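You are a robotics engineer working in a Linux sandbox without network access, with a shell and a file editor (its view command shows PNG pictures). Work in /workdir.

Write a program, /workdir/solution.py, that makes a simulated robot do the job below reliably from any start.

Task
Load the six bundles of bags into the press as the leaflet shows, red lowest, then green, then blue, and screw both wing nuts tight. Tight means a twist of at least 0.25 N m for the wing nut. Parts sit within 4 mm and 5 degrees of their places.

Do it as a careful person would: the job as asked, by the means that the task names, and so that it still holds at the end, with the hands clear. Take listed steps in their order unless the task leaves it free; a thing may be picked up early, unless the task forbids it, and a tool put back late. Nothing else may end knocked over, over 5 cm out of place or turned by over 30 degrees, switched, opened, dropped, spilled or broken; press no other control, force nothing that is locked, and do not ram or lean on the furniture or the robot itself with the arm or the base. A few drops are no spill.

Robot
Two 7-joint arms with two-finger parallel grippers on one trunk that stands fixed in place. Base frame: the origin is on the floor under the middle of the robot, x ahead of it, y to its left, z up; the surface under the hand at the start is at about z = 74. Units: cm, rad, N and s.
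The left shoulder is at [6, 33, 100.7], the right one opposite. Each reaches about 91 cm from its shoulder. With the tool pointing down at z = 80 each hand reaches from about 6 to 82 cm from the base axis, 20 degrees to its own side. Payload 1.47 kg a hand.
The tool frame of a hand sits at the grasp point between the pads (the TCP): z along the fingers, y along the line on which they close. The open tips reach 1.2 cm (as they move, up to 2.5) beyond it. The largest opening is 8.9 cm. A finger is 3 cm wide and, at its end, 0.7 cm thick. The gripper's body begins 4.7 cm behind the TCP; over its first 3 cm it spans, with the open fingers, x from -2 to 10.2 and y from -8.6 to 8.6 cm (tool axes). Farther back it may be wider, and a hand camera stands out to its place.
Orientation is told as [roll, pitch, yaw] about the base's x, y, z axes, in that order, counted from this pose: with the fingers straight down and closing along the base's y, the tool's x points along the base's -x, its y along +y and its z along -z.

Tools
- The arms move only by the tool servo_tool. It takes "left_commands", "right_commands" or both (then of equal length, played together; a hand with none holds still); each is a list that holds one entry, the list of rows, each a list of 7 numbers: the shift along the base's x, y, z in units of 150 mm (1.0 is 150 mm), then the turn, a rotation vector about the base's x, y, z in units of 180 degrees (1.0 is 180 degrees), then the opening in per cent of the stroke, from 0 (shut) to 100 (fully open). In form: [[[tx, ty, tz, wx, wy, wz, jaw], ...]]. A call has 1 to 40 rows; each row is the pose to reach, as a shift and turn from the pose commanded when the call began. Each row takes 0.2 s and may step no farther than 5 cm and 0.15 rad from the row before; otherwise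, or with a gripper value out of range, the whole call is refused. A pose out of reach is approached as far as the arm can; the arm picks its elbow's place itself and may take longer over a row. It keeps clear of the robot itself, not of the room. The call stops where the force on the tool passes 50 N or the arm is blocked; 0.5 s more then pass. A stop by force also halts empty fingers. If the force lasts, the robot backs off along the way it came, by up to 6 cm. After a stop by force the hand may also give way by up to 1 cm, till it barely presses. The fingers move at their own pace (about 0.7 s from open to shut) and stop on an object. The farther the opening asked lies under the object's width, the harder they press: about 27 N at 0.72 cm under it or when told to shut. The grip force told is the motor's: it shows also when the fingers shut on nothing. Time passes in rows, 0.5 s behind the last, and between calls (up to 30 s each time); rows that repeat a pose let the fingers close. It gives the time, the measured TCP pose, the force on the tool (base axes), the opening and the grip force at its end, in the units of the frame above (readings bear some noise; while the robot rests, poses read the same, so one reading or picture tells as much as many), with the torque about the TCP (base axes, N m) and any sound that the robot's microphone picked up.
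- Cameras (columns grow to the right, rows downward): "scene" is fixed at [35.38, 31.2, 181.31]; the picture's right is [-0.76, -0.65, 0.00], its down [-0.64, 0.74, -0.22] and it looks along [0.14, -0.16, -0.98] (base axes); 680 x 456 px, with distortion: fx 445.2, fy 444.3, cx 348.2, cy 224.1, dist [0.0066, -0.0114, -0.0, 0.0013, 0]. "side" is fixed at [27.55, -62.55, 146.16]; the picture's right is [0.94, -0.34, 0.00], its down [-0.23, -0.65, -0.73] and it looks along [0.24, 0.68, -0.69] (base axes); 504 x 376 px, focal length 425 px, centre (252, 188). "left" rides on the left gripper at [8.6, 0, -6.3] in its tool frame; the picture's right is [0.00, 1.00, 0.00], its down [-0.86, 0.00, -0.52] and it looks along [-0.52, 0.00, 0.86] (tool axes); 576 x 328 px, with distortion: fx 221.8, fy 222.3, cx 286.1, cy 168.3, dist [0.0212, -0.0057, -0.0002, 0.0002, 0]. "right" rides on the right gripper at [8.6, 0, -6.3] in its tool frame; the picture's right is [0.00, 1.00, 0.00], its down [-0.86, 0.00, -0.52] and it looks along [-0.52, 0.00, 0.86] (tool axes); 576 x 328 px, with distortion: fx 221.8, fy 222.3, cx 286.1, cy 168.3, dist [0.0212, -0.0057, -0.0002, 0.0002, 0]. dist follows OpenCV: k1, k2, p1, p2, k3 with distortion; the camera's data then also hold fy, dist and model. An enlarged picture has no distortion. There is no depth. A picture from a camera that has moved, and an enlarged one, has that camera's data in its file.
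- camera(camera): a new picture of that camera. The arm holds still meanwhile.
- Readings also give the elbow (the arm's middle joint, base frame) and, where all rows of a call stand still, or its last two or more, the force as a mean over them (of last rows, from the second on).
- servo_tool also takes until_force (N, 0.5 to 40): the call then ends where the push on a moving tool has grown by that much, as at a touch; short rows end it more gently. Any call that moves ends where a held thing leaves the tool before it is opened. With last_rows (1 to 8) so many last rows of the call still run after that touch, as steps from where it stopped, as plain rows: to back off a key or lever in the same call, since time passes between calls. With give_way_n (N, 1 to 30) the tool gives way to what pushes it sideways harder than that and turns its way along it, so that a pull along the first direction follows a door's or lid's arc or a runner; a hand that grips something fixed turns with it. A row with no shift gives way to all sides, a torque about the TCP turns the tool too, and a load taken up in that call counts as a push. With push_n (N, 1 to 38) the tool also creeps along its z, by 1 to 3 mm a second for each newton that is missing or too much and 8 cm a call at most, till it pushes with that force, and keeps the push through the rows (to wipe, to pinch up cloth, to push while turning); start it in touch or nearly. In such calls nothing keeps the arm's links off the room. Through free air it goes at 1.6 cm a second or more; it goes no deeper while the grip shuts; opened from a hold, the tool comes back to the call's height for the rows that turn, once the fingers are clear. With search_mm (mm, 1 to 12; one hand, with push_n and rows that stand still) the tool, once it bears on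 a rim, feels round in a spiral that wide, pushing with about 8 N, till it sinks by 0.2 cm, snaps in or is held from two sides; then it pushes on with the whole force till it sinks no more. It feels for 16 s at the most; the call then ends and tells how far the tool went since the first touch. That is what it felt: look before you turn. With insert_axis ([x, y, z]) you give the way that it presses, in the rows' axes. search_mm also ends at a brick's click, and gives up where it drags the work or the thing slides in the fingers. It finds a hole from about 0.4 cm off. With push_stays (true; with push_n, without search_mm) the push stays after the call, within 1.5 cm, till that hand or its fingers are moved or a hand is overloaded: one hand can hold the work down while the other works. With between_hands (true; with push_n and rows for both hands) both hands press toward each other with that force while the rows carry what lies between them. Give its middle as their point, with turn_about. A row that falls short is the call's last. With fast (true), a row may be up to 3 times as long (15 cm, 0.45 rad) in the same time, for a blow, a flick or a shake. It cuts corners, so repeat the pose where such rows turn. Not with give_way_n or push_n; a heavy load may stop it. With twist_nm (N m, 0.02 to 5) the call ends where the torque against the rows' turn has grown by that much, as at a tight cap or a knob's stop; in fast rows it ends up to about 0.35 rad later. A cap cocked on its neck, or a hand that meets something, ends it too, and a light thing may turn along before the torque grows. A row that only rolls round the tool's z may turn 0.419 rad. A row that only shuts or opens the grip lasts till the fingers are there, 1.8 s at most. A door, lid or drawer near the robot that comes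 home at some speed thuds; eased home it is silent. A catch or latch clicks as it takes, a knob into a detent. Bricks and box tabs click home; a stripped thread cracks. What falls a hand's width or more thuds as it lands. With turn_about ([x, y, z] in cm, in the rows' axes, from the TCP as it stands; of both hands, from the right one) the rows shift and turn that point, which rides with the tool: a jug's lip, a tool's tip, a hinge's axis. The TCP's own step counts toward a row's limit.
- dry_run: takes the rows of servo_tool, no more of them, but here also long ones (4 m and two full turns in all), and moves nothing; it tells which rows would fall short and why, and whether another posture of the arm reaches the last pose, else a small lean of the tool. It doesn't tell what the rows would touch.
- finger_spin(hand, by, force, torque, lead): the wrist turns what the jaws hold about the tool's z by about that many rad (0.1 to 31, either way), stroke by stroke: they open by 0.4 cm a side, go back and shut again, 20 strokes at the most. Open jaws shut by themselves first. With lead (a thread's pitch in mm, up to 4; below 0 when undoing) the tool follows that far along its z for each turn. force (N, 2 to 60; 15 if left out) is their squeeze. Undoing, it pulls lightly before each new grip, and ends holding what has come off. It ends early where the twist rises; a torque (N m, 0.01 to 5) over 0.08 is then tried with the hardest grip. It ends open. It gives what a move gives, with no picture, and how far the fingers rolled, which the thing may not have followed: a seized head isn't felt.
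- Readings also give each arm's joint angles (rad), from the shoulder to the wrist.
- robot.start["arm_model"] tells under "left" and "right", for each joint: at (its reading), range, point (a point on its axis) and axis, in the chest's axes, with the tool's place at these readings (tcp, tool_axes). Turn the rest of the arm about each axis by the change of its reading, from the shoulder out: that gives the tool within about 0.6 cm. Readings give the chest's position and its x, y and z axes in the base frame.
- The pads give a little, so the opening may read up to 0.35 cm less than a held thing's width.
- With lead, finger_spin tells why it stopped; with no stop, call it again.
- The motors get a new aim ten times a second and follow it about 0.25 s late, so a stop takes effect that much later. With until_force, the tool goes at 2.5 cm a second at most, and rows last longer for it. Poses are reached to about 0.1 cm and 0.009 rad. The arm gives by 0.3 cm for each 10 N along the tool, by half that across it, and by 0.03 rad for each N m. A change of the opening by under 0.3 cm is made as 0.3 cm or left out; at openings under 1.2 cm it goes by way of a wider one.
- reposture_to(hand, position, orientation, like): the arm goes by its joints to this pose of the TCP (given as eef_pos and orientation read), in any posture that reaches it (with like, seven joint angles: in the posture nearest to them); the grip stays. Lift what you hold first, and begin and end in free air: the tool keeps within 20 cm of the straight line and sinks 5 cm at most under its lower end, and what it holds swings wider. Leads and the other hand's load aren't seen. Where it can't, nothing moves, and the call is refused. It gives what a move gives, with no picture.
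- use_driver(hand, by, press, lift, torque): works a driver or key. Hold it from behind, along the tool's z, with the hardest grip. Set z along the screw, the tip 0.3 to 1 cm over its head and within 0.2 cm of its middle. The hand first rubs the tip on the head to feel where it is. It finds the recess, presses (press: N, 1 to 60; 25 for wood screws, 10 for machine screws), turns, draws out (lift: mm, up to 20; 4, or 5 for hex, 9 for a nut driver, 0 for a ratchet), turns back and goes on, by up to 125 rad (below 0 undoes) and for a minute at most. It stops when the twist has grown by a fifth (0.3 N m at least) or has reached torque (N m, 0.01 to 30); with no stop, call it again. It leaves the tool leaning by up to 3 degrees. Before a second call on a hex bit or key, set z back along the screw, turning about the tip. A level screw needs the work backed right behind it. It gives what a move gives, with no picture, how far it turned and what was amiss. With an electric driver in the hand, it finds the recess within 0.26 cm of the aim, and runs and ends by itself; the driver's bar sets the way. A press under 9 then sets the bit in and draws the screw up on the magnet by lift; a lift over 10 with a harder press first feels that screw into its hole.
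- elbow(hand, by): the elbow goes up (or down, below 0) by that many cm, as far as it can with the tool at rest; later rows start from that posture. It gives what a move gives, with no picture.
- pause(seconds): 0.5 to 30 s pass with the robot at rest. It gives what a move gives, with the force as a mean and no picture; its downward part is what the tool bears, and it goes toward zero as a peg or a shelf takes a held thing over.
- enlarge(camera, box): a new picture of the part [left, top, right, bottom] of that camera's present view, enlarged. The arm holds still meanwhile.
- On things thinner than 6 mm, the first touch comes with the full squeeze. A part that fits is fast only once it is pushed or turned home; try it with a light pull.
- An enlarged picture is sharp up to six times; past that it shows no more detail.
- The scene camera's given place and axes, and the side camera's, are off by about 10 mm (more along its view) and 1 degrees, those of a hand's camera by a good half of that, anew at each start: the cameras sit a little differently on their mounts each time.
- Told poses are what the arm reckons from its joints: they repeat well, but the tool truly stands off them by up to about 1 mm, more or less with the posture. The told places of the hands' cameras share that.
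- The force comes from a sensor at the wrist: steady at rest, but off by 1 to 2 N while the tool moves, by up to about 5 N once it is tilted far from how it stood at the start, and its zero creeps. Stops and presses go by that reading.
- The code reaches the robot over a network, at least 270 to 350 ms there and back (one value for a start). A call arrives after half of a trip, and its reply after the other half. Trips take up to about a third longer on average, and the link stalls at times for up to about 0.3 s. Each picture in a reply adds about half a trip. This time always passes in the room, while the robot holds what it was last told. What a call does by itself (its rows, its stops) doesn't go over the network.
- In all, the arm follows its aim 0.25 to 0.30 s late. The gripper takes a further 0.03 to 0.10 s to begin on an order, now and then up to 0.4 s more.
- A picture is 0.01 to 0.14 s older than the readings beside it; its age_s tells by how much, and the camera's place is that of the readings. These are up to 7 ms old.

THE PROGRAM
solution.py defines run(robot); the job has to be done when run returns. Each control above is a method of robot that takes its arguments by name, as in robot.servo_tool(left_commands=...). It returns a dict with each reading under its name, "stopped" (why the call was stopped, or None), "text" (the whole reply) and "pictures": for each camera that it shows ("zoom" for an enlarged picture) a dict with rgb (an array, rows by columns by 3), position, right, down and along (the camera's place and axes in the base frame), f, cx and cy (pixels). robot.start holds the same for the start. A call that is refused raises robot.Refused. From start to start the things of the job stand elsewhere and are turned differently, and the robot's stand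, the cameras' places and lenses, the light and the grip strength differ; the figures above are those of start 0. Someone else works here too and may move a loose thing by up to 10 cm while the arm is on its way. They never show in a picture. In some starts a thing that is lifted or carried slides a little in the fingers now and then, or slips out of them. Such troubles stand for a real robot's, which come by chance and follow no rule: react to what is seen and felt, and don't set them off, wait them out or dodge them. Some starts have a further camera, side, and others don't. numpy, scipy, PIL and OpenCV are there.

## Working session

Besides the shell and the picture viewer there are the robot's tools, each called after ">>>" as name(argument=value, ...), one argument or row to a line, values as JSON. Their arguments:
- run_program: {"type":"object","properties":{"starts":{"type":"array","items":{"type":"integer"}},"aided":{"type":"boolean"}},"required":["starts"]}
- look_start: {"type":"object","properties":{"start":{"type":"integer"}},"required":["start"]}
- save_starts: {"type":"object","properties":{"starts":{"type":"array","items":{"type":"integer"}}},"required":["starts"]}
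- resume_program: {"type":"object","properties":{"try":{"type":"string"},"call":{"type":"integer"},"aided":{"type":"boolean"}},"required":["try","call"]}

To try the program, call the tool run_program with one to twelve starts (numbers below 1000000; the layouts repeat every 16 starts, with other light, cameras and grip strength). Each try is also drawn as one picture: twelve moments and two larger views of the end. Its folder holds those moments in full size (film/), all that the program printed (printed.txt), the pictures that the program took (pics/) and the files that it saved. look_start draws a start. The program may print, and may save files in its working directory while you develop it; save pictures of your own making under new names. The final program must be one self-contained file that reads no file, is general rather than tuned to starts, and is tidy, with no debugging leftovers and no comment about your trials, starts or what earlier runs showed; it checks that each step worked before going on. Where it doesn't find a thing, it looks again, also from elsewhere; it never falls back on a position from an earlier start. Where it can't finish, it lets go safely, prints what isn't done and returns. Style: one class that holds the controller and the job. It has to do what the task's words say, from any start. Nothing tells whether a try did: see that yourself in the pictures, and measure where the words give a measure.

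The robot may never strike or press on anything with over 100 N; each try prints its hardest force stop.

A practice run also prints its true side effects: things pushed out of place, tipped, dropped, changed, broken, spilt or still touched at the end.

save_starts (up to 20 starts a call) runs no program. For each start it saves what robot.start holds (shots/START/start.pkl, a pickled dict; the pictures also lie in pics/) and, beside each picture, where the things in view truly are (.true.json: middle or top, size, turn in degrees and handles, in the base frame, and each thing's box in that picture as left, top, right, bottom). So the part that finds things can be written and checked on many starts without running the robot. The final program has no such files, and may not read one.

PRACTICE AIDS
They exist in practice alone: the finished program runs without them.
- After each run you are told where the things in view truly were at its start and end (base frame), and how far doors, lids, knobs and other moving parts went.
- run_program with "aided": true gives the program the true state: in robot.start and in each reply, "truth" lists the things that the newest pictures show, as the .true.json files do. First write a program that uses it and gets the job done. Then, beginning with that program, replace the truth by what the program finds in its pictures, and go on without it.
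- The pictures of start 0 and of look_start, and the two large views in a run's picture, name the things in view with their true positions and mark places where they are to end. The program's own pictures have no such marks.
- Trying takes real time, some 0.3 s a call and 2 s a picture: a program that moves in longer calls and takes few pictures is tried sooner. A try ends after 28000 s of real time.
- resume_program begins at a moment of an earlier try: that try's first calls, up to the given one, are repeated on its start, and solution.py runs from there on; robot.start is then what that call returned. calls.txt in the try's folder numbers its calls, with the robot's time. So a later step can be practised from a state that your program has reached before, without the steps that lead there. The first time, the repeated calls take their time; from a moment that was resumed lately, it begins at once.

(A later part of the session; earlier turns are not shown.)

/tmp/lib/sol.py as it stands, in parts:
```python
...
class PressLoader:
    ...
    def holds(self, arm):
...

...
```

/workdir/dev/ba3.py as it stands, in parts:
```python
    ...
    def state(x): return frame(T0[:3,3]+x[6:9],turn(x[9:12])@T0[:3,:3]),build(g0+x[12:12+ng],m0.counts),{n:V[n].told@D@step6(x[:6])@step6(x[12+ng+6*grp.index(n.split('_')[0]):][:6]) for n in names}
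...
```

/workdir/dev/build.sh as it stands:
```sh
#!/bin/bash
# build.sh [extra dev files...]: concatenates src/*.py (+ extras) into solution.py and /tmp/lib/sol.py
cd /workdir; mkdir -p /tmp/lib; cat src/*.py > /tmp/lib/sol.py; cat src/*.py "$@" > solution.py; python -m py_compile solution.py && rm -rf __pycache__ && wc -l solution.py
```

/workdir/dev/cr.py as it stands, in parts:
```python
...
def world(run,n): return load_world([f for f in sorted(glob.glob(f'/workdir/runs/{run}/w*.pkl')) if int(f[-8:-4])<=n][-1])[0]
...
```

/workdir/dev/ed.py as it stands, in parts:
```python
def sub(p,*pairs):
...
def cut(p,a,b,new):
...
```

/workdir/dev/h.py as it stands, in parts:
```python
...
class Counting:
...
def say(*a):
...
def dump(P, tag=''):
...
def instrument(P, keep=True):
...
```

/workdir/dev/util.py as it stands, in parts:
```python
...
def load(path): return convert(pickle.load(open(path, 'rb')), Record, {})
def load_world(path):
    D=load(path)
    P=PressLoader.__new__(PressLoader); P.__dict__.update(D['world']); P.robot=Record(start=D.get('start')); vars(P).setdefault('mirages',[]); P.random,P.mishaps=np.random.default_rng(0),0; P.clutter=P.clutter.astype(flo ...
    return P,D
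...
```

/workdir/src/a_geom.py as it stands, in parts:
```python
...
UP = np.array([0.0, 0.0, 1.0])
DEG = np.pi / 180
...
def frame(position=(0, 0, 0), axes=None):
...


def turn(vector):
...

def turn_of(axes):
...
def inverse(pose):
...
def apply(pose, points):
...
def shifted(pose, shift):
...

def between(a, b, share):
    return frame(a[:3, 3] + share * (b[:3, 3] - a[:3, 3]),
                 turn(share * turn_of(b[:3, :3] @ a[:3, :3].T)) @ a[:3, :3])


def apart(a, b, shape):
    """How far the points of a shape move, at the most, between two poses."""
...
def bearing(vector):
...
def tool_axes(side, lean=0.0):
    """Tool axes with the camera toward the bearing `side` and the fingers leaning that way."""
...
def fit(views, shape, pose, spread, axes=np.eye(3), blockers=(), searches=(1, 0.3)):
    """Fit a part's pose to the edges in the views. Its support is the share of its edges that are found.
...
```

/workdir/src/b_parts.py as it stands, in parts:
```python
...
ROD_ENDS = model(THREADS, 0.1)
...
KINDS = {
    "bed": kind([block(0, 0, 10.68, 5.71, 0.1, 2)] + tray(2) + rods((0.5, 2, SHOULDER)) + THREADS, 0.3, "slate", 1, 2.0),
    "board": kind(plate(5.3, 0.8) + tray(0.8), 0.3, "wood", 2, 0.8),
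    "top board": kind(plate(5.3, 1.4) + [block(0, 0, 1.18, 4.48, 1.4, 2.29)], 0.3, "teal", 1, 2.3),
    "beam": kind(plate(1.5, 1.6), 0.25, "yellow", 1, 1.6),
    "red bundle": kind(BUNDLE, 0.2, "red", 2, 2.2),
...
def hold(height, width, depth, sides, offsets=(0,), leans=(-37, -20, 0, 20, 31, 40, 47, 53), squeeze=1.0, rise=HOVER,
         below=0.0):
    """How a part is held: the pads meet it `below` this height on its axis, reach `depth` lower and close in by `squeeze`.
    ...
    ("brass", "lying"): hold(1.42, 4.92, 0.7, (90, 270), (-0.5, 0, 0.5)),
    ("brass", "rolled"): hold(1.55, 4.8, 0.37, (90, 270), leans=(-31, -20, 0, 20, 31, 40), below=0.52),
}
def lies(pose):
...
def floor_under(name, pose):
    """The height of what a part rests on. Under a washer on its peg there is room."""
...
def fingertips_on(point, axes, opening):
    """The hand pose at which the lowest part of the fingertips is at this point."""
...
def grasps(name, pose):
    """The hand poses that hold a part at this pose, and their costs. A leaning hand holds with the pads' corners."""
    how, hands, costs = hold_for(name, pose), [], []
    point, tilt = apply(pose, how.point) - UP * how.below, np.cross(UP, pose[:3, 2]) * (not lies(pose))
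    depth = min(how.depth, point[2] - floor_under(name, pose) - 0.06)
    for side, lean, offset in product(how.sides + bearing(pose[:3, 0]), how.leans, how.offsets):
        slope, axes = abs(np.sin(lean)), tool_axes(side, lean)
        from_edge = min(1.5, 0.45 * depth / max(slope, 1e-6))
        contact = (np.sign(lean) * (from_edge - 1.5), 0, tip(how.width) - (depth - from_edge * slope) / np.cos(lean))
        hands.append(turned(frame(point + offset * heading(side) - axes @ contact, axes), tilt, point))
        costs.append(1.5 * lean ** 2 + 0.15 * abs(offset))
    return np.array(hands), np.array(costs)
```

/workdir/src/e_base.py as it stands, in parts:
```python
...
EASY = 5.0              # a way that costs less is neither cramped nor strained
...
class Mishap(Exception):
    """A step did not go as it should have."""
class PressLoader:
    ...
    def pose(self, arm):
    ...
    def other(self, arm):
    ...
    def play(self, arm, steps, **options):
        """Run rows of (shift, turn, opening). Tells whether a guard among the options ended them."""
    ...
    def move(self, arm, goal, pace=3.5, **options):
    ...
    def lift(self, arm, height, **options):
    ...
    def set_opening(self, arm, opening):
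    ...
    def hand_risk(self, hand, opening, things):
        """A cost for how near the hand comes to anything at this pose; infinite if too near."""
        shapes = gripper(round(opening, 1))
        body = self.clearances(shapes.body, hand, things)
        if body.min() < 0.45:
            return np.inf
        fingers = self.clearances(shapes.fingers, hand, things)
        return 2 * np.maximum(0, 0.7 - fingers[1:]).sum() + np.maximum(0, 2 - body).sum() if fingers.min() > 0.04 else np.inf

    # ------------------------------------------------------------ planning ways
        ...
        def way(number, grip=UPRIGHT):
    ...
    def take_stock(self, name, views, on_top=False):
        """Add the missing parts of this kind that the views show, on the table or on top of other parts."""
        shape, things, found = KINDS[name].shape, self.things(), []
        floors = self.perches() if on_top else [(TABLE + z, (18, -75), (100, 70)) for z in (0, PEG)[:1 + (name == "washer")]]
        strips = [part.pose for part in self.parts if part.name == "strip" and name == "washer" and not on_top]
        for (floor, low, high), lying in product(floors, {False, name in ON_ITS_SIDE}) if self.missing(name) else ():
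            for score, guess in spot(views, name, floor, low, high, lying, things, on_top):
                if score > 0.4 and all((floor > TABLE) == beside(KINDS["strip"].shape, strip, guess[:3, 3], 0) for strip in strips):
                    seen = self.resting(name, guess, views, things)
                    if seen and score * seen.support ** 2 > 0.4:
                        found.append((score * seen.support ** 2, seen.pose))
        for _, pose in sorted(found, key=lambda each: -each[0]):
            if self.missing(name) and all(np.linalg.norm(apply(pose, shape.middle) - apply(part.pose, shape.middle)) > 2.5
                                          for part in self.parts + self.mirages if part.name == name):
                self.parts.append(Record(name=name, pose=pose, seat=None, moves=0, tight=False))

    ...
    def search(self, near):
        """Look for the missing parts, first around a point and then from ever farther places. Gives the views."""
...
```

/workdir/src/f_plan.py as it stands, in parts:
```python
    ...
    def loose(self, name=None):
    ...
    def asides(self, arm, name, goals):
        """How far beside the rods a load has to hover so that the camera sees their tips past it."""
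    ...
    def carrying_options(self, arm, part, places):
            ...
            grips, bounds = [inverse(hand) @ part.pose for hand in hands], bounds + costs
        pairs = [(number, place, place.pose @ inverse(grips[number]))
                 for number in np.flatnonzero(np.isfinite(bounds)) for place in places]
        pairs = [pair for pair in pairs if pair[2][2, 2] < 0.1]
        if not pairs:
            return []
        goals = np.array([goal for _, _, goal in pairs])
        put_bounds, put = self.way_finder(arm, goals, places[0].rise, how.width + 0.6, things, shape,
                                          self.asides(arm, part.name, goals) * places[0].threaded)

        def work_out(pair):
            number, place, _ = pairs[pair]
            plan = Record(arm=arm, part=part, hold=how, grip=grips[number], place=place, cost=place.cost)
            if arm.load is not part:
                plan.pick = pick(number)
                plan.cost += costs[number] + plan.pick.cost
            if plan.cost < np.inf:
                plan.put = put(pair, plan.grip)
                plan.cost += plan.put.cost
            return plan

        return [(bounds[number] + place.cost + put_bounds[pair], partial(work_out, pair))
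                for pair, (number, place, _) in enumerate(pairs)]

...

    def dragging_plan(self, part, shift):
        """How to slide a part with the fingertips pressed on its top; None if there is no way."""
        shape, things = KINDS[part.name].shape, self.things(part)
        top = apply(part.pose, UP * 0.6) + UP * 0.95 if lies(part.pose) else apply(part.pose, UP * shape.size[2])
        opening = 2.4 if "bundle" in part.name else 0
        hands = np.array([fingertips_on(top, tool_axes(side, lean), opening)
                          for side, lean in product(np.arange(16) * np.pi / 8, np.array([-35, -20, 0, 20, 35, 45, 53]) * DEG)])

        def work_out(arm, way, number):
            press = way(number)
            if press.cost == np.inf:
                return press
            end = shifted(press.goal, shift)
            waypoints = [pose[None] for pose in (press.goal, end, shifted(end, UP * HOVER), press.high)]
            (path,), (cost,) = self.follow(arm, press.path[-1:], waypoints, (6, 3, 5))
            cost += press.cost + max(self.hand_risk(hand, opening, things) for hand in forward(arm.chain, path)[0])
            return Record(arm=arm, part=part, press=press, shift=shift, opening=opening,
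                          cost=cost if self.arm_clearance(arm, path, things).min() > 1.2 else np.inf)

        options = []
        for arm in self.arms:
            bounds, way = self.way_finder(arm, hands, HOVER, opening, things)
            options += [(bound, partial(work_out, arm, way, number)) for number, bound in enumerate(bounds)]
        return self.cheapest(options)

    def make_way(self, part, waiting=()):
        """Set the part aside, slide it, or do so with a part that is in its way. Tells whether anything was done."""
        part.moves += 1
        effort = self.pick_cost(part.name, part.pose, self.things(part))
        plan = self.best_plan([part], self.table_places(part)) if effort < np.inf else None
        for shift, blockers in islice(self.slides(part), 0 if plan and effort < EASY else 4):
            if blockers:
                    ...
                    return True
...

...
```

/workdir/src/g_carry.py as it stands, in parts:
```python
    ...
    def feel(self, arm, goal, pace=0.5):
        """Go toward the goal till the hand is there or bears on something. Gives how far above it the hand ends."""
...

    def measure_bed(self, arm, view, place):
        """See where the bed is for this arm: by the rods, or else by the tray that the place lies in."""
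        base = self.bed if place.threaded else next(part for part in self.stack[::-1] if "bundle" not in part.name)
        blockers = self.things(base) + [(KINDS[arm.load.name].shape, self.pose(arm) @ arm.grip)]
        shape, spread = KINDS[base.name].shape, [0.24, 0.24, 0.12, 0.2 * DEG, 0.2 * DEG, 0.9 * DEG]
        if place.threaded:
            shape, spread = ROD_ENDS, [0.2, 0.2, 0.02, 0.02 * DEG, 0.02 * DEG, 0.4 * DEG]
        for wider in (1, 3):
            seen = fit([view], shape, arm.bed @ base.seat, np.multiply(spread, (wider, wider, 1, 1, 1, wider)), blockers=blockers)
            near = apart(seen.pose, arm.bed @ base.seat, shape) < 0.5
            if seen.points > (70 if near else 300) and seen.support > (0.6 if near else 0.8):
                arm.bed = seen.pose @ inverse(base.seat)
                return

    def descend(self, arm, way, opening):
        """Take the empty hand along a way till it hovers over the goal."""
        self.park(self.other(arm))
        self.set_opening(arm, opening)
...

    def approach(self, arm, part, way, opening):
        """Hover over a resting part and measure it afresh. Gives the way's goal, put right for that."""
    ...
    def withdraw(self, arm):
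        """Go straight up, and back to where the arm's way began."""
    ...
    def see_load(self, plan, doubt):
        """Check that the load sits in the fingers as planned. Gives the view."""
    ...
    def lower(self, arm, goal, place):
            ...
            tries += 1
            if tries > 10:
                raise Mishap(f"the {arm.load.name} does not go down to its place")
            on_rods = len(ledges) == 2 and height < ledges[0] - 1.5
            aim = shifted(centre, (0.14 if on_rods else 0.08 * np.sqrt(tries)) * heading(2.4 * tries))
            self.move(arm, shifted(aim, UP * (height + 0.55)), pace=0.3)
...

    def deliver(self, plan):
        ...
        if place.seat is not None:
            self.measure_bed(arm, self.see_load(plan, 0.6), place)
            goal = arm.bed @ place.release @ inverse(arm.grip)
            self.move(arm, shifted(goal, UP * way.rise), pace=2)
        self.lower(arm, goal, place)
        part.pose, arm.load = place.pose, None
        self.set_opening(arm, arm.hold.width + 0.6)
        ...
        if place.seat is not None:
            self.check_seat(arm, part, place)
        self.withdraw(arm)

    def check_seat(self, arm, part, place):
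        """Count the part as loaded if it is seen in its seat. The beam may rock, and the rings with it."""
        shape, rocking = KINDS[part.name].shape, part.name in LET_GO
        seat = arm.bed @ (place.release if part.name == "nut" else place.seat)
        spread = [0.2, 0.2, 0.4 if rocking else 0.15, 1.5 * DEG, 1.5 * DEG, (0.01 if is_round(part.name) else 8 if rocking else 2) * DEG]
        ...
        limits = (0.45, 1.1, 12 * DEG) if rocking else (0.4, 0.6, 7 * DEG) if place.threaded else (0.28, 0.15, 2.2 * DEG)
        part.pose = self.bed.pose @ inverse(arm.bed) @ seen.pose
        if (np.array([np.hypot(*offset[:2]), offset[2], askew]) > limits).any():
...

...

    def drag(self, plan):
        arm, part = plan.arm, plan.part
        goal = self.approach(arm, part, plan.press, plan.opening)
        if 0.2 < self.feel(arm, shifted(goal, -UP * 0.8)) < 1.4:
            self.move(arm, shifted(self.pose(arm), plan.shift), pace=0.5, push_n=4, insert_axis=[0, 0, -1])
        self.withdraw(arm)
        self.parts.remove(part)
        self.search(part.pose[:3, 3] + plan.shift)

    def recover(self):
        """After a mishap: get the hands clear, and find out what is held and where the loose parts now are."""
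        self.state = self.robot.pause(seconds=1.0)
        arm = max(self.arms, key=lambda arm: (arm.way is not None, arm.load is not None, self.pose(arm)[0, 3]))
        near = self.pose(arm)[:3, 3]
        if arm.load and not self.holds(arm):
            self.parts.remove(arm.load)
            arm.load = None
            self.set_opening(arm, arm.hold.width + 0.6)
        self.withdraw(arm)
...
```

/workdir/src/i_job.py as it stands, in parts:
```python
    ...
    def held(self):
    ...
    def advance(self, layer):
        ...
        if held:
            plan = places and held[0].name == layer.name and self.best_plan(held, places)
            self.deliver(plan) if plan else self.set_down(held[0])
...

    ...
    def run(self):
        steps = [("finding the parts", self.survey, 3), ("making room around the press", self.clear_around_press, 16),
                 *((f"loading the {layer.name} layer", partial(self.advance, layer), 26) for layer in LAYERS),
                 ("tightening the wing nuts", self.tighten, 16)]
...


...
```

```bash
cd /workdir; PYTHONPATH=dev:$PYTHONPATH python - <<'E'
from ed import *
sub('src/a_geom.py', ('''def between(a, b, share):
    return frame(a[:3, 3] + share * (b[:3, 3] - a[:3, 3]),
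                 turn(share * turn_of(b[:3, :3] @ a[:3, :3].T)) @ a[:3, :3])


''',''))
sub('src/b_parts.py',
 ('hold(1.55, 4.8, 0.37, (90, 270)','hold(1.55, 4.8, 0.5, (90, 270)'),
 ('point[2] - floor_under(name, pose) - 0.06)','point[2] - floor_under(name, pose) + 0.07)'))
sub('src/e_base.py',
 ('''        return 2 * np.maximum(0, 0.7 - fingers[1:]).sum() + np.maximum(0, 2 - body).sum() if fingers.min() > 0.04 else np.inf
''','''        if fingers[0] < -0.1 or fingers[1:].min() < 0.04:
            return np.inf
        return 2 * np.maximum(0, 0.7 - fingers[1:]).sum() + np.maximum(0, 2 - body).sum()
'''),
 ('"""A cost for how near the hand comes to anything at this pose; infinite if too near."""','"""A cost for how near the hand comes to anything at this pose; infinite if too near. The tips may brush the table."""'),
 ('seat=None, moves=0, tight=False','seat=None, moves=0, misses=0, tight=False'))
sub('src/f_plan.py',
 ('''                                          self.asides(arm, part.name, goals) * places[0].threaded)
''','''                                          self.asides(arm, part.name, goals) * places[0].threaded)
        poor_sight = 3 * np.maximum(0, goals[:, 2, :3] @ arm.mount[:3, 2] + 0.82) * (places[0].seat is not None)
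'''),
 ('place=place, cost=place.cost)','place=place, cost=place.cost + poor_sight[pair])'),
 ('(bounds[number] + place.cost + put_bounds[pair], partial','(bounds[number] + place.cost + poor_sight[pair] + put_bounds[pair], partial'),
 ('0 if plan and effort < EASY else 4','0 if plan and effort < EASY + self.mishaps else 4'))
cut('src/f_plan.py','    def dragging_plan','        def work_out(arm, way, number)','''    def dragging_plan(self, part, shift):
        """How to slide a part, under the fingertips or, if it has no flat top, between them; None if there is no way."""
        shape, things = KINDS[part.name].shape, self.things(part)
        pinch = lies(part.pose) or part.name == "nut"
        point = apply(part.pose, shape.middle)
        point[2] = floor_under(part.name, part.pose) + (0.1 if pinch else shape.size[2])
        opening = 2 * shape.radius + 0.6 if pinch else 2.4 if "bundle" in part.name else 0
        sides, leans = np.array(list(product(np.arange(16) * np.pi / 8, np.array([-35, -20, 0, 20, 35, 45, 53]) * DEG))).T
        hands = np.array([fingertips_on(point, tool_axes(bearing(part.pose[:3, 0]) + side, lean), min(opening, 2.4))
                          for side, lean in zip(sides, leans)])
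        askew = 1.5 * np.abs(np.sin(2 * sides)) * pinch

''')
sub('src/f_plan.py',
 ('cost += press.cost + max(','cost += askew[number] + press.cost + max('),
 ('shift=shift, opening=opening,\n','shift=shift, opening=opening, pinch=pinch,\n'),
 ('for number, bound in enumerate(bounds)]','for number, bound in enumerate(bounds + askew)]'))
cut('src/g_carry.py','    def drag(self','    def recover','''    def drag(self, plan):
        arm, part = plan.arm, plan.part
        goal = self.approach(arm, part, plan.press, plan.opening)
        if not plan.pinch:
            if 0.2 < self.feel(arm, shifted(goal, -UP * 0.8)) < 1.4:
                self.move(arm, shifted(self.pose(arm), plan.shift), pace=0.5, push_n=4, insert_axis=[0, 0, -1])
        elif self.feel(arm, goal) < 0.5:
            self.set_opening(arm, 0.6)
            self.lift(arm, 0.25)
            self.move(arm, shifted(self.pose(arm), plan.shift), pace=0.5, until_force=6)
            self.set_opening(arm, plan.opening)
        self.withdraw(arm)
        self.parts.remove(part)
        self.search(part.pose[:3, 3] + plan.shift)
        if any(np.linalg.norm((other.pose - part.pose)[:3, 3]) < 0.5 * np.linalg.norm(plan.shift) for other in self.loose(part.name)):
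            raise Mishap(f"the {part.name} did not slide along")

''')
cut('src/g_carry.py','    def measure_bed','    def descend','''    def measure_bed(self, arm, view, place):
        """Where the bed is for this arm: by the rods, or else by the tray that the place lies in, which has some play."""
        base = self.bed if place.threaded else next(part for part in self.stack[::-1] if "bundle" not in part.name)
        blockers = self.things(base) + [(KINDS[arm.load.name].shape, self.pose(arm) @ arm.grip)]
        shape, spread = KINDS[base.name].shape, [0.24, 0.24, 0.12, 0.2 * DEG, 0.2 * DEG, 0.9 * DEG]
        if place.threaded:
            shape, spread = ROD_ENDS, [0.2, 0.2, 0.02, 0.02 * DEG, 0.02 * DEG, 0.4 * DEG]
        for wider in (1, 3):
            seen = fit([view], shape, arm.bed @ base.seat, np.multiply(spread, (wider, wider, 1, 1, 1, wider)), blockers=blockers)
            near = apart(seen.pose, arm.bed @ base.seat, shape) < 0.6
            if seen.points > (50 if near else 300) and seen.support > (0.48 if near else 0.8):
                if base is self.bed:
                    arm.bed = seen.pose
                return seen.pose @ inverse(base.seat)
        return arm.bed

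''')
sub('src/g_carry.py',
 ('''            self.measure_bed(arm, self.see_load(plan, 0.6), place)
            goal = arm.bed @ place.release @ inverse(arm.grip)
''','''            bed = self.measure_bed(arm, self.see_load(plan, 0.6), place)
            goal = bed @ place.release @ inverse(arm.grip)
'''),
 ('self.check_seat(arm, part, place)','self.check_seat(arm, part, place, bed)'),
 ('def check_seat(self, arm, part, place):','def check_seat(self, arm, part, place, bed):'),
 ('seat = arm.bed @ (place.release','seat = bed @ (place.release'),
 ('part.pose = self.bed.pose @ inverse(arm.bed) @ seen.pose','part.pose = self.bed.pose @ inverse(bed) @ seen.pose'),
 ('''            if tries > 10:
''','''            if tries > 12:
                arm.load.misses += 1
'''),
 ('0.08 * np.sqrt(tries)','0.095 * np.sqrt(tries)'),
 ('part.pose, arm.load = place.pose, None','part.pose, part.misses, arm.load = place.pose, 0, None'))
sub('src/i_job.py',
 ('plan = places and held[0].name == layer.name and self.best_plan','plan = places and held[0].name == layer.name and held[0].misses < 2 and self.best_plan'),
 ('partial(self.advance, layer), 26)','partial(self.advance, layer), 36)'))
sub('dev/util.py',("[vars(p).setdefault('moves',0) for p in P.parts]","[vars(p).setdefault(k,0) for p in P.parts for k in ('moves','misses')]"))
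E
dev/build.sh; python dev/names.py; cd dev; python - <<'E'
from cr import *
for n in (464,500,512,548):
    P=world('023_start48',n)
    P.carry=lambda plan: print('CARRY',plan.part.name,plan.arm.side,plan.cost,plan.place.pose[:3,3])
    P.drag=lambda plan: print('DRAG',plan.part.pose[:3,3],plan.arm.side,plan.cost,plan.shift,plan.press.goal[:3,2],np.degrees(np.arccos(abs(plan.press.goal[:3,1]@plan.part.pose[:3,2]))))
    for p in P.loose('nut'):
        t=time.time(); print(P.make_way(p),time.time()-t)
E
```

```text
1867 solution.py
unknown self attrs set()
unused methods {'__init__'}
undefined {'say'}
unused {'_', None}
DRAG [ 81.439 -20.697  74.948] right 0.7107911358217344 [  0. -12.   0.] [ 0.342  0.016 -0.94 ] 0.0007912091326233007
True 1.0082061290740967
DRAG [83.952 -7.227 74.95 ] right 5.042861394164496 [-3.65  -7.119  0.   ] [ 0.539  0.458 -0.707] 22.500001431871254
True 2.4247896671295166
DRAG [83.872 -8.065 74.947] right 3.676453074347989 [-3.978 -3.03   0.   ] [ 0.534  0.463 -0.707] 22.499999948832198
True 2.279649019241333
DRAG [ 82.046 -34.728  75.438] right 0.5997970722913789 [-4.988  0.353  0.   ] [ 0.341  0.021 -0.94 ] 31.995130718407005
True 1.167658805847168
DRAG [ 82.046 -34.728  75.438] right 0.5997970722913789 [-4.988  0.353  0.   ] [ 0.341  0.021 -0.94 ] 31.995130718407005
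True 1.1750097274780273
DRAG [82.618 -9.593 74.949] right 2.9469375436027465 [-4.04  -2.947  0.   ] [ 0.547  0.173 -0.819] 45.00127415538594
True 1.4607689380645752
DRAG [82.768 -9.715 75.437] right 2.959928766601469 [-4.042 -2.943  0.   ] [ 0.55   0.163 -0.819] 53.15657504825206
True 3.1891863346099854
CARRY nut right 1.6428165689148229 [46.803 10.91  74.95 ]
True 0.5268886089324951
```

```bash
cd /workdir; cat > dev/f2.py <<'E'

def run(robot):
    P = PressLoader(Counting(robot, robot.start, 0)); P.robot.limit = 1000
    rng = np.random.default_rng(int(abs(robot.start['left_eef_pos'][1]) * 100))
    for name in ('survey', 'clear_around_press', 'advance', 'recover'):
        def wrapped(*a, plain=getattr(P, name), name=name):
            r = plain(*a); dump(P, name + ' ' + ' '.join(x.name for x in a))
            if name == 'survey': instrument(P)
            return r
        setattr(P, name, wrapped)
    P.tighten = lambda: True
    plain_withdraw = P.withdraw
    def withdraw(arm):
        if arm.load and arm.way and P.holds(arm) and sys._getframe(1).f_code.co_name == 'pick' and rng.random() < 0.25:
            mode = rng.random(); z = np.zeros(3)
            if mode < 0.6:
                P.lift(arm, arm.way.goal[2, 3] + arm.way.rise - P.pose(arm)[2, 3], pace=1.5)
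                shift = (arm.way.high - P.pose(arm))[:3, 3] * rng.random()
            else:
                plain_withdraw(arm)
                d = (P.bed.pose - P.pose(arm))[:3, 3] * (1, 1, 0); shift = d * min(1, 30 / np.linalg.norm(d)) * rng.uniform(0.2, 0.9)
            n = int(np.linalg.norm(shift) / 3) + 1
            say('TESTDROP', arm.load.name, round(mode, 2)); print('testdrop', arm.load.name, P.robot.n)
            P.play(arm, [(shift * k / n, z, arm.opening if k < n - 1 else arm.hold.width + 0.7) for k in range(1, n + 1)] + [(shift, z, arm.hold.width + 0.7)], until_force=None) if False else \
            P.play(arm, [(shift * k / n, z, arm.opening if k < n - 1 else arm.hold.width + 0.7) for k in range(1, n + 1)] + [(shift, z, arm.hold.width + 0.7)])
            raise Mishap('test drop')
        plain_withdraw(arm)
    P.withdraw = withdraw
    try: P.run()
    except Exception:
        say(traceback.format_exc()); print(traceback.format_exc()[-400:])
    print('calls', P.robot.n, 'time', P.state['time_s'])
E
python - <<'E'
s=open('/workdir/dev/f2.py').read()
a=s.index("            P.play(arm, [(shift * k"); b=s.index("            P.play(arm, [(shift * k",a+10)
open('/workdir/dev/f2.py','w').write(s[:a]+s[b:])
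E
dev/build.sh dev/h.py dev/f2.py; rm -rf runs/01[0-9]_*/fits runs/020_*/fits
```

```text
1984 solution.py
```

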